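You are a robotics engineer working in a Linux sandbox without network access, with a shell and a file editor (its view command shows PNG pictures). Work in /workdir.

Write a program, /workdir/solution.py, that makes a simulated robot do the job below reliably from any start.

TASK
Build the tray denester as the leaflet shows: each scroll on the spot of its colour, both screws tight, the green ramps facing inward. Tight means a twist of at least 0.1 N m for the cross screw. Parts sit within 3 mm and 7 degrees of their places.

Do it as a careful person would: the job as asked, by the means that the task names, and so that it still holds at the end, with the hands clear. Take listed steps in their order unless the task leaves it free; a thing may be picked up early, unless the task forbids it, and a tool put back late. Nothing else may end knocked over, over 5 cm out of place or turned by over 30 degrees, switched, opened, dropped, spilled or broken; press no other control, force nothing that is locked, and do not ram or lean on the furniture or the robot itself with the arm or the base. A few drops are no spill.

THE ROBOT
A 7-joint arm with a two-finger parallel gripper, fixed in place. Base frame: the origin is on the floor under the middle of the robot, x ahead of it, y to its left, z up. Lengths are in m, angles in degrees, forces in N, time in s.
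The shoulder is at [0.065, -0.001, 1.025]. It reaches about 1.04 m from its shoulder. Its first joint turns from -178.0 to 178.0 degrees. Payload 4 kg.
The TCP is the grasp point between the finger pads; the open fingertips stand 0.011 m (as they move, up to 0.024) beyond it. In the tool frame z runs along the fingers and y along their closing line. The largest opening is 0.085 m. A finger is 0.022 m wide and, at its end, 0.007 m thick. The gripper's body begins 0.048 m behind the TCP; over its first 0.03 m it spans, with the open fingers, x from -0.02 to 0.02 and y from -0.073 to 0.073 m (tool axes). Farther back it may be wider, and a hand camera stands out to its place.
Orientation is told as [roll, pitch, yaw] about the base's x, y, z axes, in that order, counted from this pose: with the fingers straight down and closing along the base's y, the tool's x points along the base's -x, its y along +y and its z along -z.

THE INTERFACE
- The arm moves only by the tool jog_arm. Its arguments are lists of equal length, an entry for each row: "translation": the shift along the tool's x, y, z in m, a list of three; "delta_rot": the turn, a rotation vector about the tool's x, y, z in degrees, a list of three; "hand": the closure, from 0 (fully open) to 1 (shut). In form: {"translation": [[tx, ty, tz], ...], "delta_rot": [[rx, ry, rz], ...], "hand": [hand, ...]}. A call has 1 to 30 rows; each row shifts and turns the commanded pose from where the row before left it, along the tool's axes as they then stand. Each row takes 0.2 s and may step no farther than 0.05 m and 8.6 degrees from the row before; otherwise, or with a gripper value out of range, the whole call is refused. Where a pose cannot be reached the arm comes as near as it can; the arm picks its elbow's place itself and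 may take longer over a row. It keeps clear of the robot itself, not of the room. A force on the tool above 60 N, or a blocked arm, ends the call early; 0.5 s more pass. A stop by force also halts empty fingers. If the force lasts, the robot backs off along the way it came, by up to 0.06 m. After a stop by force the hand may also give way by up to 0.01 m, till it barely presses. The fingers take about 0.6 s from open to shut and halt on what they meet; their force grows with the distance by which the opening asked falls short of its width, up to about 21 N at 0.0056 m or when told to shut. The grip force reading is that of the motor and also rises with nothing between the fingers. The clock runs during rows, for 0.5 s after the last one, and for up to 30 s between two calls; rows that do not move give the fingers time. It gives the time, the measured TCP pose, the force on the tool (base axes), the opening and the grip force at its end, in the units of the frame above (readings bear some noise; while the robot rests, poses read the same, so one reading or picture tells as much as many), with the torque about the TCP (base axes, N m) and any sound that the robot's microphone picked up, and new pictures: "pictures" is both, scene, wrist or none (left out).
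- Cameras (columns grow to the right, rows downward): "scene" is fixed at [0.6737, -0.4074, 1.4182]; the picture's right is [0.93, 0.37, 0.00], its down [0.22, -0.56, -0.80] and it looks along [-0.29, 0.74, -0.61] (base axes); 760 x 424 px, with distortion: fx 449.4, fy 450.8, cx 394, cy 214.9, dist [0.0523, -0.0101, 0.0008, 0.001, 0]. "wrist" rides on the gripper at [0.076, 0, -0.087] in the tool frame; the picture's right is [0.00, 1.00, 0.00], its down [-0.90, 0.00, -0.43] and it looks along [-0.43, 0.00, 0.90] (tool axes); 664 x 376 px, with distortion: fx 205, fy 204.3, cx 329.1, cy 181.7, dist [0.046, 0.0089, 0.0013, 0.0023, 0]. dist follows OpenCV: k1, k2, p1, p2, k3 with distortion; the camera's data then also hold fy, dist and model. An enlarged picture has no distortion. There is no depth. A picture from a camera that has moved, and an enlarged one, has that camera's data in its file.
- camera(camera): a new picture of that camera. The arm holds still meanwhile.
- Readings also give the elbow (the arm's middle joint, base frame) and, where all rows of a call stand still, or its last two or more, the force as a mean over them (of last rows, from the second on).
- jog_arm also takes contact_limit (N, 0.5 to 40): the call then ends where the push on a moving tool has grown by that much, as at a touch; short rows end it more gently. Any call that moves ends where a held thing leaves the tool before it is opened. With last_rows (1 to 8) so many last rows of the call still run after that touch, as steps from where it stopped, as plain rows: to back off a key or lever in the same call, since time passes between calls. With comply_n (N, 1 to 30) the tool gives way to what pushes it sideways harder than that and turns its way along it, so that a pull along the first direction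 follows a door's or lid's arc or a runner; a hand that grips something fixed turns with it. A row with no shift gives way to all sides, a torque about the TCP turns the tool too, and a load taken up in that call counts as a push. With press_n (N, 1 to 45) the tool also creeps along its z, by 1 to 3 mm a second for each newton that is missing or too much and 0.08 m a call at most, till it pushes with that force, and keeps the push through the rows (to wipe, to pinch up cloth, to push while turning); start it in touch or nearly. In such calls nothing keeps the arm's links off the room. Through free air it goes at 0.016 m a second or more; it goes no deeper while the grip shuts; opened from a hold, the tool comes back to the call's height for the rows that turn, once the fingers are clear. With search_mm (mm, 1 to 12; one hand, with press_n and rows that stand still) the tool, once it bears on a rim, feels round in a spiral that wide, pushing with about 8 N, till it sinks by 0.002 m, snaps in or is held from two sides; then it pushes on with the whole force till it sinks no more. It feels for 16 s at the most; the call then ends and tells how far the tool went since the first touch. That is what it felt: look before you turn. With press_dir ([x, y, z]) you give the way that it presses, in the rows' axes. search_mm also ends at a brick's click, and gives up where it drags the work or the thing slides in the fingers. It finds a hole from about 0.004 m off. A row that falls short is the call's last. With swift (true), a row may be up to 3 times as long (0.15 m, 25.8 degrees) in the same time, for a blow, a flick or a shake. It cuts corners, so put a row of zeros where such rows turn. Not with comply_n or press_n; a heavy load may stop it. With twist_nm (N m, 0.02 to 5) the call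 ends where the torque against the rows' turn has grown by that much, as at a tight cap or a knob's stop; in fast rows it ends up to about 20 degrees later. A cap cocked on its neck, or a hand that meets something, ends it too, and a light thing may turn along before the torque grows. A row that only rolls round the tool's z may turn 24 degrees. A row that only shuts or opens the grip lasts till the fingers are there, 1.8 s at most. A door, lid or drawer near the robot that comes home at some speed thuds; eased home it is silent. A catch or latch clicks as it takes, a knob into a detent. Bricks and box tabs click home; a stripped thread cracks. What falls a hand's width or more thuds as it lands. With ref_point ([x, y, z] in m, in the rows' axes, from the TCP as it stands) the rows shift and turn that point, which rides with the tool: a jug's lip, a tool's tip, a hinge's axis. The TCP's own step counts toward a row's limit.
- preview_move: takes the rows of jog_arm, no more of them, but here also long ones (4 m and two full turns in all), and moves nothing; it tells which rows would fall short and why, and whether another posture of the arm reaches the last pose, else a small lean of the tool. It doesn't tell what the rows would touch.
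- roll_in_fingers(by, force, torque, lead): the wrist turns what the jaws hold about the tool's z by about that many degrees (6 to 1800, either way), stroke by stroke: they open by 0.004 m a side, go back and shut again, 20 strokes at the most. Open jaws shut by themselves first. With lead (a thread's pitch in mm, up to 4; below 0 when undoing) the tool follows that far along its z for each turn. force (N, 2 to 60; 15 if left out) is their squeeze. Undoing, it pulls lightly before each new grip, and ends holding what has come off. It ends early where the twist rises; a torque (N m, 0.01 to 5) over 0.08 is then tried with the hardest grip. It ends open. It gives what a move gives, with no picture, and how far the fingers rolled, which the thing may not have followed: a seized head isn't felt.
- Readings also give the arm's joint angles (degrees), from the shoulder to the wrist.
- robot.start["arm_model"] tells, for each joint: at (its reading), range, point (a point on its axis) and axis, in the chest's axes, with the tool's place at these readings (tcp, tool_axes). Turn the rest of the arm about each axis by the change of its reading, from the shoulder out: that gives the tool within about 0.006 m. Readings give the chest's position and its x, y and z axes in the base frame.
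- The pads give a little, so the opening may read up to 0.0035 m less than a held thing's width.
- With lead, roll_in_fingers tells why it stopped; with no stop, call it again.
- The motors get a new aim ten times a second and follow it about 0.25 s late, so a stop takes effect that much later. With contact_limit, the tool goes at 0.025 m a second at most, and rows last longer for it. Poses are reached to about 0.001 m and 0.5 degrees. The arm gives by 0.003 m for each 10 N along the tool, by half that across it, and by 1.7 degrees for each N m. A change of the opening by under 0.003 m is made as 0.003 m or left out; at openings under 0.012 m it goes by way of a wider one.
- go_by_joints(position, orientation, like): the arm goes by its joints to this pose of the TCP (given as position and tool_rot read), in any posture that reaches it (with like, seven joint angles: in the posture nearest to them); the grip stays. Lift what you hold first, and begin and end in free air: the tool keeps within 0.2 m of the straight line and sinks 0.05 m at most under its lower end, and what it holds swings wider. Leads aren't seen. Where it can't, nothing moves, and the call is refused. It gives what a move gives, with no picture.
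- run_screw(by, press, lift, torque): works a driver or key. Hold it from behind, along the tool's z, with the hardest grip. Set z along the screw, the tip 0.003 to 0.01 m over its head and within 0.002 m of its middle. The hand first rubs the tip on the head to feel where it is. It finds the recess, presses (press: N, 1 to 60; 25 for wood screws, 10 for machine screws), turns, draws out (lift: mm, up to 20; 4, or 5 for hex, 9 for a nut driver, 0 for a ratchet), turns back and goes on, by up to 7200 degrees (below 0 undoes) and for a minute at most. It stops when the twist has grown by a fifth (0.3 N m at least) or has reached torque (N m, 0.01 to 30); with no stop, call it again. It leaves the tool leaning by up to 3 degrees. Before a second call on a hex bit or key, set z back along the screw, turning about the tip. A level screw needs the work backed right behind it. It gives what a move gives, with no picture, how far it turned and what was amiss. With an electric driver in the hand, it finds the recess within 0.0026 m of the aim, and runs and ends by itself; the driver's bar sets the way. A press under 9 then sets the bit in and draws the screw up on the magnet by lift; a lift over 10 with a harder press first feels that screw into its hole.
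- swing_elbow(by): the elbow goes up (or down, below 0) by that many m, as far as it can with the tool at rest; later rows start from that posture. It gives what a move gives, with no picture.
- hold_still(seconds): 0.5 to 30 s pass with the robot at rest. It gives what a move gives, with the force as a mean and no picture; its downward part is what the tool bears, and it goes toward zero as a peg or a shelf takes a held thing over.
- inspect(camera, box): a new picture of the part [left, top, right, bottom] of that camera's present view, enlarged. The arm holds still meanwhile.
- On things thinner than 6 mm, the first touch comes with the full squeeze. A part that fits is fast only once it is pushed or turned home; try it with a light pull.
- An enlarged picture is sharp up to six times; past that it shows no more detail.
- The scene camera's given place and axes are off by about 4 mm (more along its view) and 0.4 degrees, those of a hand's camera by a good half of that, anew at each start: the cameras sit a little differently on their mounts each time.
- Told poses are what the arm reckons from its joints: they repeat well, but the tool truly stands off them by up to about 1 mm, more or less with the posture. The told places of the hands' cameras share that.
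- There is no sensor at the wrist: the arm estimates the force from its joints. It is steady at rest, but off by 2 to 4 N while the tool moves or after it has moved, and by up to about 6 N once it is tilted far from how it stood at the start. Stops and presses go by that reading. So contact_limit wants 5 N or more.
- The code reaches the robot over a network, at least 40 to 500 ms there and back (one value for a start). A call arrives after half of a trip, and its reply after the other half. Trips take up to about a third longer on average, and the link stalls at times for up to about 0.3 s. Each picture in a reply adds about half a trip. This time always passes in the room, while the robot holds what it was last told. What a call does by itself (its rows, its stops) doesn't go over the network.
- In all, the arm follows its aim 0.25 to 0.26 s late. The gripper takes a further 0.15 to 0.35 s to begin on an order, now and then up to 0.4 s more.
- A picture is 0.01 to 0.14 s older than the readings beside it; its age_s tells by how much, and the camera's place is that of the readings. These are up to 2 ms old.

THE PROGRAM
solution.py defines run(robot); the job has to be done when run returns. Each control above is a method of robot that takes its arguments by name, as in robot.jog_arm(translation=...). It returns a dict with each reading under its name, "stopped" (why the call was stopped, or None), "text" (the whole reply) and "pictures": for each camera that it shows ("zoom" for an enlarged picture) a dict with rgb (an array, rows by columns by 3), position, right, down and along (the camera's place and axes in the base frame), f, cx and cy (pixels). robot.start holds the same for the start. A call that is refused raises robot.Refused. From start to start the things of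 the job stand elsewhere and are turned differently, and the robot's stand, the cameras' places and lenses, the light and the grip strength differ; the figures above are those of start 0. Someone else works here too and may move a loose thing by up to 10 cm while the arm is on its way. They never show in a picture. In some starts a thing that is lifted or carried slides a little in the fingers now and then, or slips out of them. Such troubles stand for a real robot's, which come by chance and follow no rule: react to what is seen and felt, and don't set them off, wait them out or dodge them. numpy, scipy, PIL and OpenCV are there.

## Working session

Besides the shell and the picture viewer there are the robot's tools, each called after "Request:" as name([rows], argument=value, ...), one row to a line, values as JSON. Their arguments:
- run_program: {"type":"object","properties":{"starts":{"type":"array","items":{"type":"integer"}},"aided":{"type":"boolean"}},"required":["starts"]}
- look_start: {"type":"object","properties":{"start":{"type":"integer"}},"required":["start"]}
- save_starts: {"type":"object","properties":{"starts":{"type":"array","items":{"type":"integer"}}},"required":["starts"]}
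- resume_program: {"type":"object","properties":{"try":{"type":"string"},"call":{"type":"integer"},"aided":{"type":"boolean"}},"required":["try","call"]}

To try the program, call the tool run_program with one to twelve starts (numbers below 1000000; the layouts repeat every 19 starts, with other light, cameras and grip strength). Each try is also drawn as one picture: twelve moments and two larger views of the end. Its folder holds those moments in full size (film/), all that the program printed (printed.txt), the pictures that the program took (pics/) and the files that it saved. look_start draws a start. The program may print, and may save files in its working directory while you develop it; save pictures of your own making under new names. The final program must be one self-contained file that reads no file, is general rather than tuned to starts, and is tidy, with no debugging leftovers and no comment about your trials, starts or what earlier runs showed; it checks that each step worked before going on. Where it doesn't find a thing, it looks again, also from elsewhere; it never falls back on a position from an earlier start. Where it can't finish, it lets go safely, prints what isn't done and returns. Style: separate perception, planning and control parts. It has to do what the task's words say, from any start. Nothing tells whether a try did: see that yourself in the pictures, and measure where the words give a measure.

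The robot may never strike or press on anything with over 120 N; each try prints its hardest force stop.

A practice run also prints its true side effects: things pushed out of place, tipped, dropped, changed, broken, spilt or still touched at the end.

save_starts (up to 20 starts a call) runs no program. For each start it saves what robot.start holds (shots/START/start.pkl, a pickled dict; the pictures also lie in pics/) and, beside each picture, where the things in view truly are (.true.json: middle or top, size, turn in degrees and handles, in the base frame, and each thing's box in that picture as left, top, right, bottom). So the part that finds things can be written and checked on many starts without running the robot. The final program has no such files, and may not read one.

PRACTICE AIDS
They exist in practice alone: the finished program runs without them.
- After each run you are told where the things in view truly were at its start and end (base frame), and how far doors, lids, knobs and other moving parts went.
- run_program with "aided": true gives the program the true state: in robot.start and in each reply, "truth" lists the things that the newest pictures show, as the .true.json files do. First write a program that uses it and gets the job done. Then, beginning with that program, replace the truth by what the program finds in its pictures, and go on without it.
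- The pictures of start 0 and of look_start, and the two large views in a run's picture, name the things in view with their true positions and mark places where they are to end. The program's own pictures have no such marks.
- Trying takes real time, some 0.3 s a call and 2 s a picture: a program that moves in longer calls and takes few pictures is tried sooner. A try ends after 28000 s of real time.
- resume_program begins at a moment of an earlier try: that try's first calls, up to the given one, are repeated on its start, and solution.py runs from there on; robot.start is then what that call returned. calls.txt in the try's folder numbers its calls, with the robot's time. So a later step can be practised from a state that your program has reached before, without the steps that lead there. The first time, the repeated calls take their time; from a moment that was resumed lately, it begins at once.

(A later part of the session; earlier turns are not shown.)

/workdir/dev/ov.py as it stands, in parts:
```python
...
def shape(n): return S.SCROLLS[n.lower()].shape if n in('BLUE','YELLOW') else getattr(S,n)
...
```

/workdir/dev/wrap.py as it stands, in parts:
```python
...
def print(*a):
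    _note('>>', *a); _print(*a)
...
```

Request:
run_program(starts=[3,4,5,6,8,11], aided=true)

```text
start 3: the program ran to its end; ended at 70 s after 34 calls; force stops 0; side effects: none; picture: runs/027_start3/film.png
truly, at the start (base frame, m): blue scroll middle [0.047, 0.47, 0.784], turned -53.0 degrees; blue scroll middle [0.166, 0.312, 0.784], turned -53.0 degrees; yellow scroll middle [0.086, 0.417, 0.784], turned -53.0 degrees; yellow scroll middle [0.126, 0.365, 0.784], turned -53.0 degrees; guide rod middle [0.102, 0.512, 0.813], turned -53.0 degrees; guide rod middle [0.142, 0.46, 0.813], turned -53.0 degrees; guide rod middle [0.182, 0.407, 0.813], turned -53.0 degrees; guide rod middle [0.222, 0.354, 0.813], turned -53.0 degrees; bearing bar middle [0.486, 0.045, 0.772], turned -56.0 degrees; end guide middle [0.596, 0.006, 0.795], turned -56.0 degrees; bearing bar middle [0.563, -0.07, 0.772], turned -56.0 degrees; end guide middle [0.635, -0.052, 0.795], turned -56.0 degrees; top frame middle [0.265, 0.581, 0.757], turned -17.0 degrees; cross screw middle [0.527, 0.11, 0.771], turned -56.0 degrees; cross screw middle [0.557, 0.064, 0.771], turned -56.0 degrees; leaflet middle [0.63, 0.367, 0.873], turned -44.0 degrees
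truly, at the end (base frame, m): blue scroll middle [0.047, 0.47, 0.784], turned -53.0 degrees; blue scroll middle [0.176, 0.341, 0.784], turned -52.0 degrees; yellow scroll middle [0.086, 0.417, 0.784], turned -53.0 degrees; yellow scroll middle [0.126, 0.365, 0.784], turned -53.0 degrees; guide rod middle [0.102, 0.512, 0.813], turned -53.0 degrees; guide rod middle [0.142, 0.46, 0.813], turned -53.0 degrees; guide rod middle [0.182, 0.407, 0.813], turned -53.0 degrees; guide rod middle [0.222, 0.354, 0.813], turned -53.0 degrees; bearing bar middle [0.486, 0.045, 0.772], turned -56.0 degrees; end guide middle [0.596, 0.006, 0.795], turned -56.0 degrees; bearing bar middle [0.563, -0.07, 0.772], turned -56.0 degrees; end guide middle [0.635, -0.052, 0.795], turned -56.0 degrees; top frame middle [0.265, 0.581, 0.757], turned -17.0 degrees; parts board middle [0.134, 0.412, 0.75], turned -53.0 degrees; hoop rest middle [0.265, 0.581, 0.746], turned -17.0 degrees
the blue scroll isn't where it was
the blue scroll isn't where it was
the blue scroll isn't where it was
Not finished: the blue scroll isn't where it was
real 62 s, robot 69 s, placed 0, pictures 14

start 4: the program ran to its end; ended at 798 s after 327 calls; force stops 0; side effects: none; picture: runs/027_start4/film.png
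truly, at the start (base frame, m): blue scroll middle [0.039, 0.559, 0.784], turned -45.0 degrees; blue scroll middle [0.178, 0.418, 0.784], turned -45.0 degrees; yellow scroll middle [0.086, 0.512, 0.784], turned -45.0 degrees; yellow scroll middle [0.132, 0.465, 0.784], turned -45.0 degrees; guide rod middle [0.089, 0.608, 0.813], turned -45.0 degrees; guide rod middle [0.135, 0.561, 0.813], turned -45.0 degrees; guide rod middle [0.182, 0.514, 0.813], turned -45.0 degrees; guide rod middle [0.228, 0.467, 0.813], turned -45.0 degrees; bearing bar middle [0.492, 0.113, 0.772], turned -57.0 degrees; end guide middle [0.602, 0.073, 0.795], turned -57.0 degrees; bearing bar middle [0.568, -0.003, 0.772], turned -57.0 degrees; end guide middle [0.641, 0.014, 0.795], turned -57.0 degrees; top frame middle [0.286, 0.59, 0.757], turned -44.0 degrees; cross screw middle [0.534, 0.177, 0.771], turned -57.0 degrees; cross screw middle [0.564, 0.131, 0.771], turned -57.0 degrees; parts board middle [0.134, 0.513, 0.75], turned -45.0 degrees
truly, at the end (base frame, m): blue scroll middle [0.347, 0.347, 0.794], turned -45.0 degrees; blue scroll middle [0.494, 0.382, 0.794], turned -45.0 degrees; yellow scroll middle [0.403, 0.291, 0.794], turned -45.0 degrees; yellow scroll middle [0.438, 0.438, 0.794], turned -45.0 degrees; guide rod middle [0.089, 0.608, 0.813], turned -45.0 degrees; guide rod middle [0.135, 0.561, 0.813], turned -45.0 degrees; guide rod middle [0.182, 0.514, 0.813], turned -45.0 degrees; guide rod middle [0.518, 0.351, 0.807], turned -70.0 degrees; bearing bar middle [0.466, 0.41, 0.81], turned 134.0 degrees; end guide middle [0.365, 0.421, 0.805], turned 135.0 degrees; bearing bar middle [0.375, 0.319, 0.81], turned 135.0 degrees; end guide middle [0.477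, 0.308, 0.805], turned -45.0 degrees; top frame middle [0.286, 0.59, 0.757], turned -44.0 degrees; cross screw middle [0.466, 0.409, 0.809], turned 102.0 degrees; cross screw middle [0.375, 0.319, 0.809], turned 97.0 degrees; leaflet middle [0.656, 0.571, 0.873], turned -31.0 degrees
tip [ -5.7  -0.  170.1]
tip [-5.500e+00  1.000e-01  1.699e+02]
felt 0 0.11 1.7
felt 6 0.48 1.7
tip [-5.100e+00  1.000e-01  1.697e+02]
tip [ -4.9   0.2 169.5]
felt 0 0.15 2.7
felt 6 0.5 2.7
Not finished: a move was cut short: stopped in row 18: the held thing left the tool; the commanded pose is now the measured one
real 1008 s, robot 798 s, placed 10, pictures 62

start 5: the program ran to its end; ended at 955 s after 415 calls; force stops 0; side effects: none; picture: runs/027_start5/film.png
truly, at the start (base frame, m): blue scroll middle [0.071, 0.495, 0.784], turned -47.0 degrees; blue scroll middle [0.207, 0.35, 0.784], turned -47.0 degrees; yellow scroll middle [0.116, 0.446, 0.784], turned -47.0 degrees; yellow scroll middle [0.161, 0.398, 0.784], turned -47.0 degrees; guide rod middle [0.122, 0.543, 0.813], turned -47.0 degrees; guide rod middle [0.167, 0.495, 0.813], turned -47.0 degrees; guide rod middle [0.212, 0.446, 0.813], turned -47.0 degrees; guide rod middle [0.257, 0.398, 0.813], turned -47.0 degrees; bearing bar middle [0.565, 0.024, 0.772], turned -52.0 degrees; end guide middle [0.678, -0.007, 0.795], turned -52.0 degrees; bearing bar middle [0.65, -0.084, 0.772], turned -52.0 degrees; end guide middle [0.721, -0.062, 0.795], turned -52.0 degrees; top frame middle [0.352, 0.501, 0.757], turned -41.0 degrees; cross screw middle [0.601, 0.092, 0.771], turned -52.0 degrees; cross screw middle [0.635, 0.049, 0.771], turned -52.0 degrees; parts board middle [0.164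, 0.446, 0.75], turned -47.0 degrees
truly, at the end (base frame, m): blue scroll middle [0.418, 0.277, 0.794], turned -45.0 degrees; blue scroll middle [0.565, 0.31, 0.794], turned -45.0 degrees; yellow scroll middle [0.474, 0.22, 0.794], turned -45.0 degrees; yellow scroll middle [0.508, 0.367, 0.794], turned -45.0 degrees; guide rod middle [0.397, 0.312, 0.841], turned -45.0 degrees; guide rod middle [0.51, 0.199, 0.841], turned -45.0 degrees; guide rod middle [0.473, 0.388, 0.841], turned -45.0 degrees; guide rod middle [0.586, 0.275, 0.841], turned -45.0 degrees; bearing bar middle [0.537, 0.338, 0.81], turned -46.0 degrees; end guide middle [0.435, 0.35, 0.805], turned 135.0 degrees; bearing bar middle [0.446, 0.248, 0.81], turned -45.0 degrees; end guide middle [0.548, 0.237, 0.805], turned -45.0 degrees; top frame middle [0.491, 0.293, 0.899], turned 135.0 degrees; cross screw middle [0.537, 0.339, 0.809], turned 151.0 degrees; cross screw middle [0.446, 0.248, 0.809], turned 151.0 degrees; leaflet middle [0.704, 0.443, 0.873], turned -46.0 degrees
tip [ -4.9   0.2 170.1]
tip [ -5.5   0.3 169.6]
felt 0 0.11 2.5
felt 6 0.24 2.5
felt 12 0.3 2.5
tip [ -5.1   0.4 169.4]
tip [ -5.1   0.4 169.8]
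felt 0 -0.08 2.1
felt 6 0.31 2.1
real 1121 s, robot 955 s, placed 15, pictures 81

start 6: the program ran to its end; ended at 1012 s after 416 calls; force stops 0; side effects: none; picture: runs/027_start6/film.png
truly, at the start (base frame, m): blue scroll middle [0.022, 0.592, 0.784], turned -44.0 degrees; blue scroll middle [0.165, 0.455, 0.784], turned -44.0 degrees; yellow scroll middle [0.07, 0.547, 0.784], turned -44.0 degrees; yellow scroll middle [0.118, 0.501, 0.784], turned -44.0 degrees; guide rod middle [0.071, 0.643, 0.813], turned -44.0 degrees; guide rod middle [0.119, 0.597, 0.813], turned -44.0 degrees; guide rod middle [0.166, 0.551, 0.813], turned -44.0 degrees; guide rod middle [0.214, 0.506, 0.813], turned -44.0 degrees; bearing bar middle [0.48, 0.193, 0.772], turned -50.0 degrees; end guide middle [0.594, 0.166, 0.795], turned -50.0 degrees; bearing bar middle [0.569, 0.087, 0.772], turned -50.0 degrees; end guide middle [0.64, 0.113, 0.795], turned -50.0 degrees; top frame middle [0.237, 0.701, 0.757], turned -17.0 degrees; cross screw middle [0.514, 0.262, 0.771], turned -50.0 degrees; cross screw middle [0.549, 0.22, 0.771], turned -50.0 degrees; parts board middle [0.118, 0.549, 0.75], turned -44.0 degrees
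truly, at the end (base frame, m): blue scroll middle [0.347, 0.419, 0.794], turned -45.0 degrees; blue scroll middle [0.494, 0.452, 0.794], turned -45.0 degrees; yellow scroll middle [0.404, 0.362, 0.794], turned -45.0 degrees; yellow scroll middle [0.438, 0.509, 0.794], turned -45.0 degrees; guide rod middle [0.326, 0.453, 0.841], turned -45.0 degrees; guide rod middle [0.439, 0.34, 0.841], turned -45.0 degrees; guide rod middle [0.402, 0.53, 0.841], turned -45.0 degrees; guide rod middle [0.515, 0.416, 0.841], turned -45.0 degrees; bearing bar middle [0.466, 0.481, 0.81], turned 134.0 degrees; end guide middle [0.365, 0.491, 0.805], turned 135.0 degrees; bearing bar middle [0.375, 0.391, 0.81], turned 134.0 degrees; end guide middle [0.477, 0.378, 0.805], turned -45.0 degrees; top frame middle [0.421, 0.435, 0.899], turned -45.0 degrees; cross screw middle [0.466, 0.48, 0.809], turned 107.0 degrees; cross screw middle [0.375, 0.39, 0.809], turned 107.0 degrees; cross screwdriver middle [0.646, 0.354, 0.755], turned 124.0 degrees
tip [ -2.2   0.6 172.2]
tip [ -2.2   0.5 172. ]
felt 0 0.14 2.1
felt 6 0.31 2.1
tip [ -2.3   1.  171.5]
tip [ -1.9   0.7 171. ]
felt 0 0.08 2.4
felt 6 0.11 2.4
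felt 12 0.28 2.4
felt 18 0.33 2.4
real 1224 s, robot 1012 s, placed 15, pictures 81

start 8: the program ran to its end; ended at 169 s after 82 calls; force stops 0; side effects: denester scroll is still touched; picture: runs/027_start8/film.png
truly, at the start (base frame, m): blue scroll middle [0.177, 0.508, 0.784], turned -40.0 degrees; blue scroll middle [0.329, 0.382, 0.784], turned -40.0 degrees; yellow scroll middle [0.228, 0.466, 0.784], turned -40.0 degrees; yellow scroll middle [0.279, 0.424, 0.784], turned -40.0 degrees; guide rod middle [0.221, 0.562, 0.813], turned -40.0 degrees; guide rod middle [0.272, 0.52, 0.813], turned -40.0 degrees; guide rod middle [0.323, 0.478, 0.813], turned -40.0 degrees; guide rod middle [0.374, 0.436, 0.813], turned -40.0 degrees; bearing bar middle [0.632, 0.069, 0.772], turned -39.0 degrees; end guide middle [0.749, 0.064, 0.795], turned -39.0 degrees; bearing bar middle [0.739, -0.018, 0.772], turned -39.0 degrees; end guide middle [0.804, 0.02, 0.795], turned -39.0 degrees; top frame middle [0.377, 0.627, 0.757], turned -35.0 degrees; cross screw middle [0.653, 0.143, 0.771], turned -39.0 degrees; cross screw middle [0.695, 0.108, 0.771], turned -39.0 degrees; parts board middle [0.708, 0.053, 0.758], turned -39.0 degrees
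truly, at the end (base frame, m): blue scroll middle [0.177, 0.508, 0.79], turned -38.0 degrees; blue scroll middle [0.636, 0.381, 0.794], turned -45.0 degrees; yellow scroll middle [0.545, 0.291, 0.794], turned -45.0 degrees; yellow scroll middle [0.579, 0.438, 0.794], turned -45.0 degrees; guide rod middle [0.221, 0.562, 0.813], turned -40.0 degrees; guide rod middle [0.272, 0.52, 0.813], turned -40.0 degrees; guide rod middle [0.323, 0.478, 0.813], turned -40.0 degrees; guide rod middle [0.374, 0.436, 0.813], turned -40.0 degrees; bearing bar middle [0.632, 0.069, 0.772], turned -39.0 degrees; end guide middle [0.749, 0.064, 0.795], turned -39.0 degrees; bearing bar middle [0.739, -0.018, 0.772], turned -39.0 degrees; end guide middle [0.804, 0.02, 0.795], turned -39.0 degrees; top frame middle [0.377, 0.627, 0.757], turned -35.0 degrees; parts board middle [0.275, 0.472, 0.75], turned -40.0 degrees; hoop rest middle [0.377, 0.627, 0.746], turned -35.0 degrees
Not finished: a move was cut short: stopped in row 1: the held thing left the tool; the commanded pose is now the measured one
real 171 s, robot 169 s, placed 3, pictures 22

start 11: the program ran to its end; ended at 82 s after 45 calls; force stops 0; side effects: none; picture: runs/027_start11/film.png
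truly, at the start (base frame, m): blue scroll middle [0.133, 0.593, 0.784], turned -52.0 degrees; blue scroll middle [0.255, 0.436, 0.784], turned -52.0 degrees; yellow scroll middle [0.174, 0.541, 0.784], turned -52.0 degrees; yellow scroll middle [0.214, 0.488, 0.784], turned -52.0 degrees; guide rod middle [0.188, 0.636, 0.813], turned -52.0 degrees; guide rod middle [0.229, 0.583, 0.813], turned -52.0 degrees; guide rod middle [0.269, 0.531, 0.813], turned -52.0 degrees; guide rod middle [0.31, 0.479, 0.813], turned -52.0 degrees; bearing bar middle [0.611, 0.135, 0.772], turned -49.0 degrees; end guide middle [0.726, 0.111, 0.795], turned -49.0 degrees; bearing bar middle [0.703, 0.031, 0.772], turned -49.0 degrees; end guide middle [0.772, 0.058, 0.795], turned -49.0 degrees; top frame middle [0.484, 0.714, 0.757], turned -14.0 degrees; cross screw middle [0.643, 0.204, 0.771], turned -49.0 degrees; cross screw middle [0.68, 0.163, 0.771], turned -49.0 degrees; parts board middle [0.222, 0.536, 0.75], turned -52.0 degrees
truly, at the end (base frame, m): blue scroll middle [0.133, 0.593, 0.784], turned -52.0 degrees; blue scroll middle [0.6, 0.417, 0.794], turned -45.0 degrees; yellow scroll middle [0.174, 0.541, 0.784], turned -52.0 degrees; yellow scroll middle [0.214, 0.489, 0.784], turned -52.0 degrees; guide rod middle [0.188, 0.636, 0.813], turned -52.0 degrees; guide rod middle [0.229, 0.583, 0.813], turned -52.0 degrees; guide rod middle [0.269, 0.531, 0.813], turned -52.0 degrees; guide rod middle [0.31, 0.479, 0.813], turned -52.0 degrees; bearing bar middle [0.611, 0.135, 0.772], turned -49.0 degrees; end guide middle [0.726, 0.111, 0.795], turned -49.0 degrees; bearing bar middle [0.703, 0.031, 0.772], turned -49.0 degrees; end guide middle [0.772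, 0.058, 0.795], turned -49.0 degrees; top frame middle [0.484, 0.714, 0.757], turned -14.0 degrees; cross screw middle [0.643, 0.204, 0.771], turned -49.0 degrees; cross screw middle [0.68, 0.163, 0.771], turned -49.0 degrees; parts board middle [0.222, 0.536, 0.75], turned -52.0 degrees
Not finished: a move was cut short: stopped in row 5: the held thing left the tool; the commanded pose is now the measured one
real 83 s, robot 82 s, placed 1, pictures 14
```

```bash
cd /workdir; for s in 4 8 11; do echo start $s; tail -12 runs/027_start$s/log.txt | head -9 | cut -c1-190; done; ls runs/027_start4/film; python - <<'E'
import cv2,glob,numpy as np
ims=[cv2.imread(sorted(glob.glob(f'/workdir/runs/027_start{s}/film/*'))[-1]) for s in (3,4,8,11)]
print([i.shape for i in ims])
ims=[cv2.resize(i,(760,int(760*i.shape[0]/i.shape[1]))) for i in ims]
cv2.imwrite('/tmp/m.png',np.vstack([np.hstack(ims[:2]),np.hstack(ims[2:])]))
E
```

```text
start 4
   fit sight BOARD pic 60 sup 0.95 d [-0.0, 0.0, -0.0, -0.0, 0.0, 0.1] at [132.8, 513.4, 739.8]
   fit sight BOARD pic 60 sup 0.44 d [-9.5, 6.0, 0.0, -0.0, 0.0, 8.0] at [198.1, 446.6, 739.8]
   fit sight BOARD pic 60 sup 0.54 d [0.5, -0.9, 0.0, -0.0, -0.0, 4.1] at [60.4, 587.5, 739.8]
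321 t786  travel<pick [227.3, 467.4, 931.1] [0.1, -0.1, -135.7] w24.8 F [1.1, 1.1, 0.7] j3,7 6.4 -22.7   
   fit look_at ROD pic 61 sup 0.92 d [0.8, -1.8, -0.0, -0.7, -0.0, 0.0] at [226.2, 465.3, 742.8]
323 t788  move<settle [227.7, 466.7, 897.0] [-0.2, -0.6, -135.7] w24.8 F [1.4, 0.7, 1.1] j3,7 5.8 -22.1   
324 t791  feel<grasp [227.2, 466.1, 862.6] [-0.2, -0.6, -135.7] w24.8 F [1.3, 0.3, 0.2] j3,7 7.1 -20.8   
325 t792  open_to<grasp [227.2, 466.0, 862.7] [-0.2, -0.6, -135.7] w11.8 F [1.4, -0.1, 0.6] j3,7 7.1 -20.8   
326 t794  move<rise [227.4, 465.8, 894.5] [-0.2, -0.6, -135.7] w11.8 F [0.4, 0.4, -1.1] j3,7 7.2 -21.3   
start 8
74 t154  travel<locate [265.9, 451.9, 983.9] [0.0, 0.1, -114.5] w48.8 F [-0.1, 0.1, 0.9] j3,7 3.0 1.4   
   fit sight BOARD pic 20 sup 0.94 d [-4.6, -3.8, -0.0, 0.0, 0.0, 0.1] at [276.3, 474.5, 740.8]
   fit sight BOARD pic 20 sup 0.11 d [-2.3, 10.9, 0.0, 0.0, 0.0, -5.9] at [261.4, 585.9, 740.8]
76 t159  travel<pick [177.5, 510.8, 863.1] [0.1, 0.0, -4.6] w48.8 F [1.0, 0.8, 1.0] j3,7 -21.3 85.3   
   fit look_at BLUE pic 21 sup 0.95 d [1.0, -1.4, -0.3, 0.0, 0.0, -0.0] at [177.7, 509.1, 760.5]
78 t161  move<settle [177.1, 509.5, 828.4] [0.1, 0.0, -4.6] w48.8 F [1.6, 0.0, 0.1] j3,7 -20.5 84.2   
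79 t164  feel<grasp [177.3, 509.3, 793.8] [0.1, 0.0, -4.6] w48.8 F [2.1, -0.8, 1.5] j3,7 -18.2 84.1   
80 t166  open_to<grasp [177.8, 509.3, 793.8] [0.1, 0.0, -4.6] w35.2 F [1.7, -0.5, 1.3] j3,7 -18.2 84.1   
81 t168  move<rise [177.3, 509.2, 826.0] [0.1, 0.0, -4.6] w35.5 F [0.7, -1.0, 1.9] j3,7 -19.5 84.8   
start 11
36 t63  open_to<pick [599.7, 416.6, 855.5] [-0.1, -0.2, -9.7] w48.8 F [-0.2, -0.4, 0.2] j3,7 4.1 134.0   
37 t68  travel<locate [214.8, 513.2, 983.4] [0.1, 0.1, -106.8] w48.3 F [1.7, -2.4, 1.3] j3,7 25.7 11.1   
   fit sight BOARD pic 12 sup 0.91 d [-1.4, -6.7, -0.0, 0.0, 0.0, -0.0] at [221.6, 536.8, 739.9]
39 t73  travel<pick [214.1, 489.9, 862.9] [0.0, 0.0, -17.2] w48.8 F [1.6, 0.3, 1.0] j3,7 2.7 92.0   
   fit look_at YELLOW pic 13 sup 0.94 d [0.6, -0.1, -0.0, -0.0, 0.0, 0.0] at [214.6, 488.7, 759.9]
41 t74  move<settle [214.8, 489.0, 828.6] [0.0, -0.1, -17.3] w48.3 F [-0.8, -1.7, 2.4] j3,7 3.6 92.9   
42 t77  feel<grasp [214.5, 489.5, 792.0] [0.0, -0.1, -17.2] w48.3 F [1.3, -1.9, 2.4] j3,7 2.9 92.7   
43 t79  open_to<grasp [214.6, 489.4, 792.0] [0.0, -0.1, -17.2] w35.2 F [1.3, -1.6, 2.4] j3,7 2.9 92.7   
44 t80  move<rise [214.3, 489.1, 824.6] [0.0, 0.0, -17.2] w35.2 F [1.2, -1.7, -0.1] j3,7 2.6 92.2   
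00_0s.png
01_18s.png
02_50s.png
03_75s.png
04_100s.png
05_146s.png
06_184s.png
07_316s.png
08_438s.png
09_544s.png
10_747s.png
11_798s.png
[(400, 640, 3), (400, 640, 3), (400, 640, 3), (400, 640, 3)]
```

View /tmp/m.png

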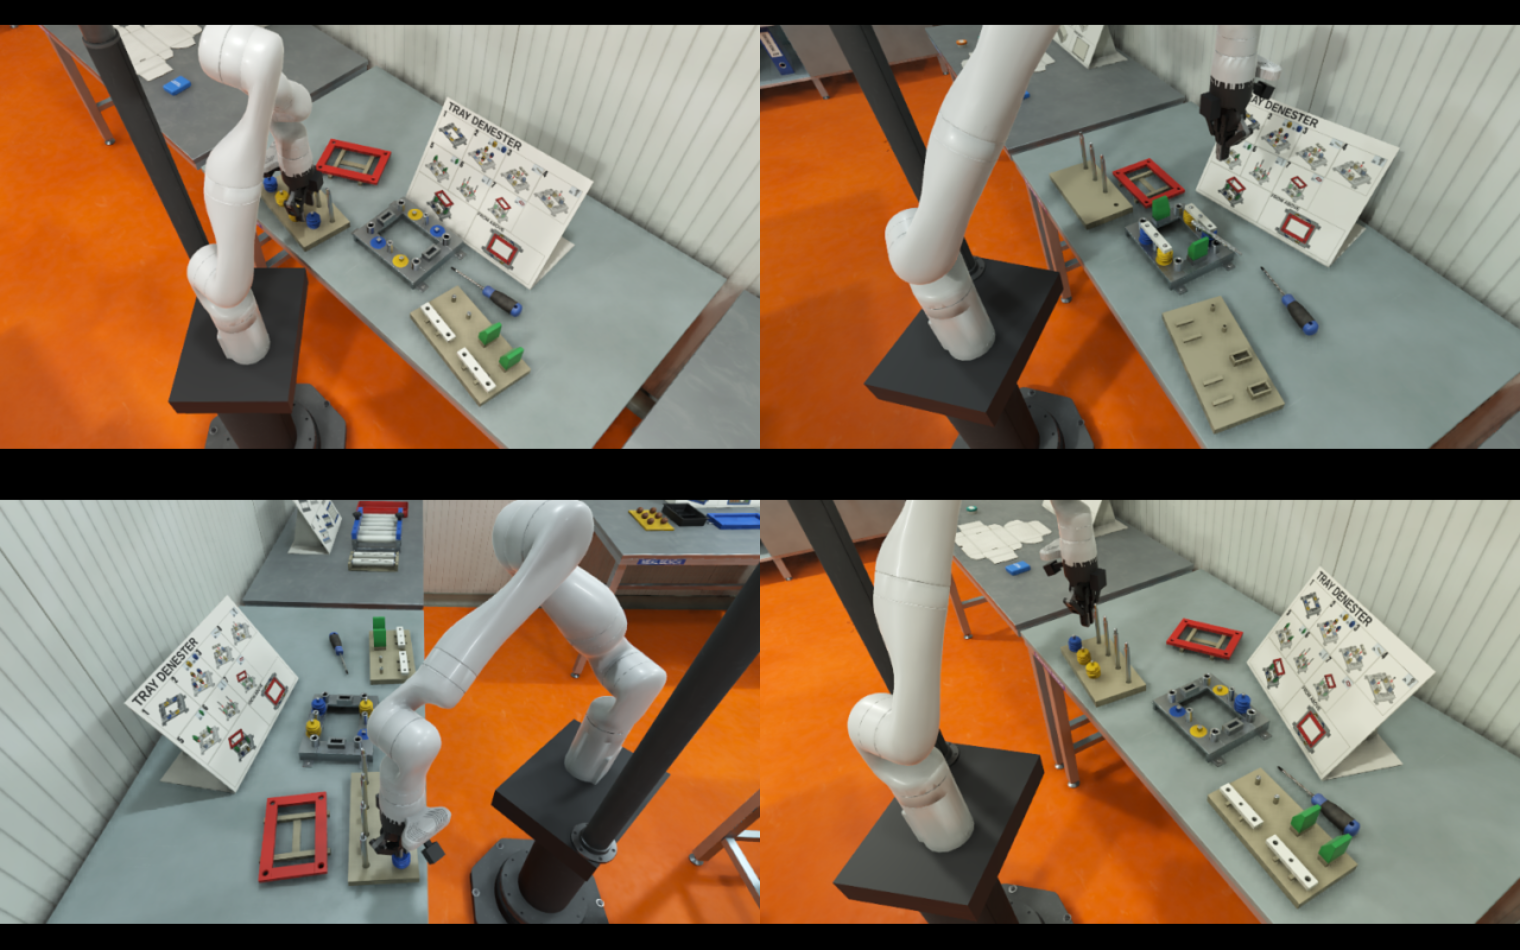

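```bash
cd /workdir; wc -l src/*.py dev/*; cat src/a_geometry.py src/b_kit.py
```

```text
  206 src/a_geometry.py
  148 src/b_kit.py
  331 src/c_perception.py
  160 src/d_planning.py
  108 src/e_control.py
  313 src/f_job.py
    5 dev/build.sh
   15 dev/dbg.py
   51 dev/lib0.py
   49 dev/lib1.py
   86 dev/meas.py
   12 dev/mlog.py
   10 dev/mont.py
   15 dev/ov.py
   56 dev/wrap.py
 1565 total
"""Builds the tray denester from the parts on the two boards, in the leaflet's order.

Lengths are in mm and angles in degrees; a pose is a 4 x 4 matrix. The file has five parts:
geometry, the kit's shapes, perception, planning and control, and the job that ties them up.
"""
from dataclasses import dataclass, field
from functools import cached_property
from itertools import combinations, product

import cv2
import numpy as np
from scipy.ndimage import map_coordinates
from scipy.optimize import least_squares
from scipy.spatial import ConvexHull
from scipy.spatial.transform import Rotation


class Trouble(Exception):
    """A step didn't work out."""


# ======================================================================================
# Geometry
# ======================================================================================

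UP = np.array([0.0, 0.0, 1.0])
inverse = np.linalg.inv
length = np.linalg.norm


def rigid(axes, origin):
    pose = np.eye(4)
    pose[:3, :3], pose[:3, 3] = axes, origin
    return pose


def twist(values):
    """The poses for [x, y, z, rotation vector]; takes one such row or many."""
    values = np.asarray(values, float)
    poses = np.tile(np.eye(4), values.shape[:-1] + (1, 1))
    poses[..., :3, :3] = Rotation.from_rotvec(values[..., 3:], degrees=True).as_matrix()
    poses[..., :3, 3] = values[..., :3]
    return poses


def untwist(pose):
    return np.r_[pose[:3, 3], Rotation.from_matrix(pose[:3, :3]).as_rotvec(degrees=True)]


def at(x=0.0, y=0.0, z=0.0, yaw=0.0):
    return twist([x, y, z, 0, 0, yaw])


def turn(x=0.0, y=0.0, z=0.0):
    return twist([0, 0, 0, x, y, z])


def raised(pose, height):
    return at(z=height) @ pose


def turned_about(point, rotation, pose):
    return at(*point) @ turn(*rotation) @ at(*-np.asarray(point)) @ pose


def carry(pose, points):
    """Points of a pose's frame in the frame outside; many poses give one set each."""
    return points @ np.swapaxes(pose[..., :3, :3], -1, -2) + pose[..., None, :3, 3]


def unit(vectors):
    return vectors / (length(vectors, axis=-1, keepdims=True) + 1e-12)


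def yaw_of(pose):
    return np.degrees(np.arctan2(pose[1, 0], pose[0, 0]))


def angle_between(a, b):
    return np.degrees(np.arctan2(length(np.cross(a, b)), np.dot(a, b)))


def wrapped(angle):
    return (angle + 180) % 360 - 180


def span(limit, step):
    """Evenly spaced values from -limit to limit, the smallest first."""
    count = int(round(limit / step))
    return sorted(np.arange(-count, count + 1) * step, key=abs)


def segment(a, b, spacing):
    """Points along a straight edge, each as [x, y, z, tangent]."""
    a, b = np.asarray(a, float), np.asarray(b, float)
    count = max(1, int(length(b - a) / spacing))
    share = (np.arange(count)[:, None] + 0.5) / count
    return np.c_[a + share * (b - a), np.tile(unit(b - a), (count, 1))]


def circle(x, y, z, radius, spacing=2.0):
    angle = np.linspace(0, 2 * np.pi, max(16, int(6.3 * radius / spacing)), endpoint=False)
    c, s = np.cos(angle), np.sin(angle)
    return np.c_[x + radius * c, y + radius * s, z + 0 * c, -s, c, 0 * c]


def rectangle(x, y, z, half_x, half_y, spacing=4.0):
    corners = [(x + i * half_x, y + j * half_y, z) for i, j in ((-1, -1), (1, -1), (1, 1), (-1, 1))]
    return np.vstack([segment(corners[k - 1], corners[k], spacing) for k in range(4)])


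class Block:
    """A convex solid with flat faces."""

    def __init__(self, corners, spacing=3.0):
        corners = np.array(list(corners), float)
        self.planes = np.unique(ConvexHull(corners).equations.round(5), axis=0)
        on = abs(corners @ self.planes[:, :3].T + self.planes[:, 3]) < 0.01
        self.lines = np.vstack([segment(corners[i], corners[j], spacing)
                                for i, j in combinations(range(len(corners)), 2)
                                if (on[i] & on[j]).sum() > 1])

    def edges(self, eye):
        return self.lines

    def contains(self, points):
        return (points @ self.planes[:, :3].T + self.planes[:, 3]).max(-1) < -0.15


class Lathe:
    """A round solid about z, from (radius, z) pairs going up; `rims` are those that show."""

    def __init__(self, profile, rims, spacing=2.0):
        self.profile, self.spacing = np.array(profile, float), spacing
        self.rims = [circle(0, 0, profile[k][1], profile[k][0], spacing) for k in rims]

    def edges(self, eye):
        found = list(self.rims)
        for (r0, z0), (r1, z1) in zip(self.profile, self.profile[1:]):
            if z1 == z0:
                continue
            cosine = (r0 + (r1 - r0) / (z1 - z0) * (eye[2] - z0)) / (np.hypot(*eye[:2]) + 1e-9)
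            for side in (-1, 1) if abs(cosine) < 1 else ():
                angle = np.arctan2(eye[1], eye[0]) + side * np.arccos(cosine)
                c, s = np.cos(angle), np.sin(angle)
                found.append(segment((r0 * c, r0 * s, z0), (r1 * c, r1 * s, z1), self.spacing))
        return np.vstack(found or [np.zeros((0, 6))])

    def contains(self, points):
        radius, z = self.profile.T
        limit = np.interp(points[..., 2], z, radius, left=0, right=0)
        return np.hypot(points[..., 0], points[..., 1]) < limit - 0.15


class Coil:
    """A round ridge that winds about z in whole turns from the x side; `way` is 1 or -1."""

    def __init__(self, radius, thickness, z0, pitch, turns, way):
        self.radius, self.thickness, self.z0, self.pitch, self.turns, self.way = radius, thickness, z0, pitch, turns, way
        share = np.linspace(0, turns, 50 * turns)
        c, s = np.cos(2 * np.pi * share), way * np.sin(2 * np.pi * share)
        self.spine = np.c_[radius * c, radius * s, z0 + pitch * share]
        self.course = unit(np.gradient(self.spine, axis=0))

    def edges(self, eye):
        aside = self.thickness * unit(np.cross(self.course, eye - self.spine))
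        flanks = [self.spine + side * aside for side in (-1, 1)]
        edges = np.vstack([np.c_[flank, unit(np.gradient(flank, axis=0))] for flank in flanks])
        return edges[np.hypot(edges[:, 0], edges[:, 1]) > self.radius + 0.3 * self.thickness]

    def contains(self, points):
        share = self.way * np.arctan2(points[..., 1], points[..., 0]) / (2 * np.pi) % 1
        level = (points[..., 2] - self.z0) / self.pitch - share
        off = (level - np.clip(level.round(), 0, self.turns - 1)) * self.pitch
        return np.hypot(np.hypot(points[..., 0], points[..., 1]) - self.radius, off) < self.thickness - 0.15


class Shape:
    """Solids, further edges that lie on them, and upright holes, each as (x, y, z of its rim, radius)."""

    def __init__(self, solids=(), marks=(), holes=()):
        self.solids, self.holes = solids, holes
        self.marks = list(marks) + [circle(*hole, 1.2) for hole in holes]

    def edges(self, eye):
        return np.vstack([solid.edges(eye) for solid in self.solids] + self.marks)

    def contains(self, points):
        inside = np.zeros(points.shape[:-1], bool)
        for solid in self.solids:
            inside |= solid.contains(points)
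        for x, y, _, radius in self.holes:
            inside &= np.hypot(points[..., 0] - x, points[..., 1] - y) > radius + 1.5
        return inside

    @cached_property
    def outline(self):
        """Points all round the shape, to keep the hand clear of."""
        eyes = ((900, 0, 0), (0, 900, 0))
        return np.unique(np.vstack([self.edges(np.array(eye, float))[:, :3] for eye in eyes]), axis=0)


def box(half_x, half_y, z0, z1, spacing=3.0):
    return Block(product((-half_x, half_x), (-half_y, half_y), (z0, z1)), spacing)


# ======================================================================================
# The kit and the hand: shapes, places and grips
# ======================================================================================

CORNERS = list(product((-1, 1), (-1, 1)))
DOWN = turn(y=180)
BENCH_HEIGHT = 740.0
FINGERTIP = 24.0

# The base's frame lies in the middle of its plate's top, x along the bench, y away from the robot.
PLATE_HEIGHT = 30.0
POST = np.array([0.0, -64.0, 35.0])
BAR_TOP = 45.0
SLOT_WALL = 67.5
BASE = Shape(marks=[circle(40 * i, 67.3 * j, 0.1, 19.4, 3) for i, j in CORNERS]
             + [circle(80.2 * i, 54.1 * j, 24.6, 10.8) for i, j in CORNERS]
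             + [rectangle(40 * i, 64 * j, 11.5, 4.75, 4.75, 3) for i, j in CORNERS]
             + [circle(0, 64 * j, POST[2], 7.5) for j in (-1, 1)]
             + [rectangle(80 * i, 0, 15, 5.5, 14.3, 3) for i in (-1, 1)]
             + [rectangle(0, 0, 0, 67.3, 47, 6)])
BASE_PATTERN = [("blue" if i == j else "yellow", PLATE_HEIGHT, [(40 * i, 67 * j, 16, 16, 1)]) for i, j in CORNERS]

# Every other frame lies in the middle of the thing's underside; the driver's lies at its tip.
BOARD = Shape([box(130, 70, 0, 20, 6)])
BOARD_PATTERN = [("tan", 20, [(0, 0, 130, 70, 1), (-145, 0, 10, 70, -0.25), (145, 0, 10, 70, -0.25),
                              (0, -85, 130, 10, -0.25), (0, 85, 130, 10, -0.25)])]
BAR = Shape([box(53.2, 11.1, 0, 9.9)], holes=[(-40, 0, 9, 4.5), (0, 0, 9, 3.25), (40, 0, 9, 4.5)])
SCREW = Shape([Lathe([(5.35, 16), (5.35, 18.5), (4.3, 19.8)], [1, 2], 0.8)])
WHOLE_SCREW = Shape(SCREW.solids + [Lathe([(2.5, 0), (3, 0.5), (3, 16)], [1], 0.8)])
GUIDE = Shape([Block([(x, y, z) for y in (-19.9, 19.9)
                      for x, z in ((11.9, 14.3), (11.9, 65.8), (3, 65.8), (-11.9, 33.3), (-11.9, 14.3))], 2)])
ROD = Shape([Lathe([(6, 0), (6, 124)], [0, 1], 2.5),
             Lathe([(4, 124), (4, 138.1), (1.55, 140.6)], [1, 2], 1.0)])
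FRAME = Shape(marks=[rectangle(0, 0, 9.5, 94, 66), rectangle(0, 0, 9.5, 71.2, 41.5)],
              holes=[(80 * i, 54 * j, 8, 4.3) for i, j in CORNERS])
FRAME_PATTERN = [("red", 21, [(0, -54, 94, 11, 0.25), (0, 54, 94, 11, 0.25), (-82, 0, 11, 42, 0.25),
                              (82, 0, 11, 42, 0.25), (0, 0, 60, 30, -1)])]
DRIVER = Shape([Lathe([(0.5, 0), (3, 4.5), (3, 102.4)], [1], 1.5),
                Lathe([(5, 102.4), (10.5, 103), (12.9, 107), (13, 112), (11.9, 120), (12.3, 127), (15.2, 143),
                       (15.7, 152), (15.9, 194), (15, 199), (10, 202.7)], [-1], 2.5)],
               [circle(0, 0, 15.3, 3, 1), circle(0, 0, 126.8, 12.3), circle(0, 0, 187.7, 15.9)])
BIT = Shape([Lathe([(3, 4.5), (3, 40)], [], 0.8)],
            [circle(0, 0, 16.5, 3, 0.4)] + [segment((0, 3 * j, 4.4), (0, j, 3), 0.4) for j in (-1, 1)])
DRIVER_PATTERN = [("blue", 18, [(43, 0, 10, 9, 1)]), ("dark", 18, [(0, 0, 26, 11, 1), (0, 30, 26, 6, -0.3), (0, -30, 26, 6, -0.3)]),
                  ("blue", 18, [(-38, 0, 6, 10, 1)])]
DRIVER_GRIP = 156.0
DRIVER_WIDTH = 31.7
DRIVER_LYING = at(DRIVER_GRIP, 0, 6.6) @ turn(y=-86.5)


def scroll_shape(way):
    return Shape([Lathe([(15.5, 0), (15.5, 32.5), (14.1, 34)], [0, 1]),
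                  Lathe([(4, 34), (4, 46), (2.5, 47.6)], [1, 2], 1.0),
                  Coil(17.2, 1.25, 3.4, 8.85, 3, way)])


def finger_gap(points, opening):
    """How far points in the tool's frame are from the fingers and the gripper; inside is below 0."""
    x, y, z = abs(points[..., 0]), abs(points[..., 1]), points[..., 2]
    knuckle, half = 61 + opening / 7, opening / 2
    outer = np.interp(z, [-60, -48, -15, 14, 23], [knuckle, knuckle, half + 27, half + 13, half + 7])
    inner = np.where(z > -48, half, -99)
    return np.max([x - np.interp(z, [-48, -15, -14], [20, 18, 11]), y - outer, inner - y, z - 23, -78 - z], axis=0)


def hand_gap(points, opening):
    """The same for the whole hand, with its body and its camera."""
    x, y, z = np.moveaxis(points, -1, 0)
    body = np.maximum(np.hypot(x, y) - 46, z + 70)
    camera = np.max([abs(x - 15) - 80, abs(y) - 32, z + 72], axis=0)
    return np.min([finger_gap(points, opening), body, camera], axis=0)


def grips(point, pad, spins, pitches=(0,), cost=0.0):
    """Poses of the hand, with their costs, that have `point` between the pads, `pad` beyond the TCP."""
    return [(at(*point, spin) @ DOWN @ turn(y=pitch) @ at(z=-pad - 0.1 * abs(pitch)), cost + 0.5 * abs(pitch))
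            for spin, pitch in product(spins, pitches)]


@dataclass
class Kind:
    """What all parts of one sort share."""
    name: str
    shape: Shape
    colour: str      # "" for bare metal or white
    width: float     # between the pads
    depth: float     # how far it goes into its seat
    spins: tuple     # turns about z with which it fits its seat
    play: tuple      # how far it may sit from its place in its holder
    grips: list
    whole: Shape = None  # its shape in the hand, where more of it shows there


ROUND = tuple(range(0, 360, 45))
SCROLLS = {colour: Kind(f"{colour} scroll", scroll_shape(way), colour, 35.3, 12, (0,), (3, 3, 0.5, 0.2, 0.2, 0.3),
                        grips((0, 0, 20), 12.5, (35, 145), span(10, 10)))
           for colour, way in (("blue", -1), ("yellow", 1))}
BARS = Kind("bearing bar", BAR, "", 22, 13, (0, 180), (3, 3, 0.5, 0.2, 0.2, 3),
            grips((0, 0, 5), 16, (0, 180), span(10, 10)))
SCREWS = Kind("cross screw", SCREW, "", 10.4, 11, ROUND, (3, 3, 0.3, 0.01, 0.01, 0.01),
              grips((0, 0, 18), 22.5, ROUND), WHOLE_SCREW)
GUIDES = Kind("end guide", GUIDE, "green", 40, 13, (0,), (3, 3, 0.5, 0.5, 0.5, 3),
              grips((5, 0, 45), 13, (0,), span(24, 6)) + grips((5, 0, 45), 13, (180,), span(24, 6), 3))
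RODS = Kind("guide rod", ROD, "", 11.9, 25, ROUND, (3, 3, 0.5, 1, 1, 0.01),
            grips((0, 0, 107), 12, (90, 270), span(24, 6)))
FRAMES = Kind("top frame", FRAME, "red", 23.5, 17, (0, 180), (3, 3, 0.7, 0.2, 0.2, 3),
              [grip for side in (-1, 1) for grip in grips((0, 54 * side, 5), 13, (0, 180), span(24, 6))
               + grips((82.6 * side, 0, 5), 13, (90, 270), span(30, 6), 6)])


@dataclass(eq=False)
class Thing:
    """Something that lies loose on the bench. `pose` is its spot there and `lie` how it lies on it."""
    name: str
    shape: Shape
    pattern: list
    lie: np.ndarray = field(default_factory=at)
    ways: tuple = (0,)
    pose: np.ndarray = None


@dataclass(eq=False)
class Part:
    """`rest` is its pose on its holder's spot and `seat` its pose on the base."""
    kind: Kind
    holder: Thing
    rest: np.ndarray
    seat: np.ndarray
    taken: bool = False
    placed: bool = False


def parts_list():
    """The parts in the leaflet's order."""
    left = Thing("board with the scrolls and rods", BOARD, BOARD_PATTERN)
    right = Thing("board with the bars, screws and guides", BOARD, BOARD_PATTERN)
    frame = Thing("top frame", FRAME, FRAME_PATTERN, at(z=12))
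    far_first = ((1, 1), (-1, 1), (1, -1), (-1, -1))
    row = (99, 33, -33, -99)
    return ([Part(SCROLLS["blue" if i == j else "yellow"], left, at(x, -35, 20), at(40 * i, 64 * j))
             for x, (i, j) in zip(row, far_first)]
            + [Part(BARS, right, at(-69 * j, -35, 27), at(0, 64 * j, POST[2])) for j in (1, -1)]
            + [Part(SCREWS, right, at(x, 35, 21), at(0, 64 * j, 34)) for x, j in ((-100, 1), (-45, -1))]
            + [Part(GUIDES, right, at(x, 35, 22), at(yaw=yaw) @ at(80, 0, 2)) for x, yaw in ((25, 180), (95, 0))]
            + [Part(RODS, left, at(x, 35, 3), at(80 * i, 54 * j)) for x, (i, j) in zip(row, far_first)]
            + [Part(FRAMES, frame, frame.lie, at(z=124))])
```

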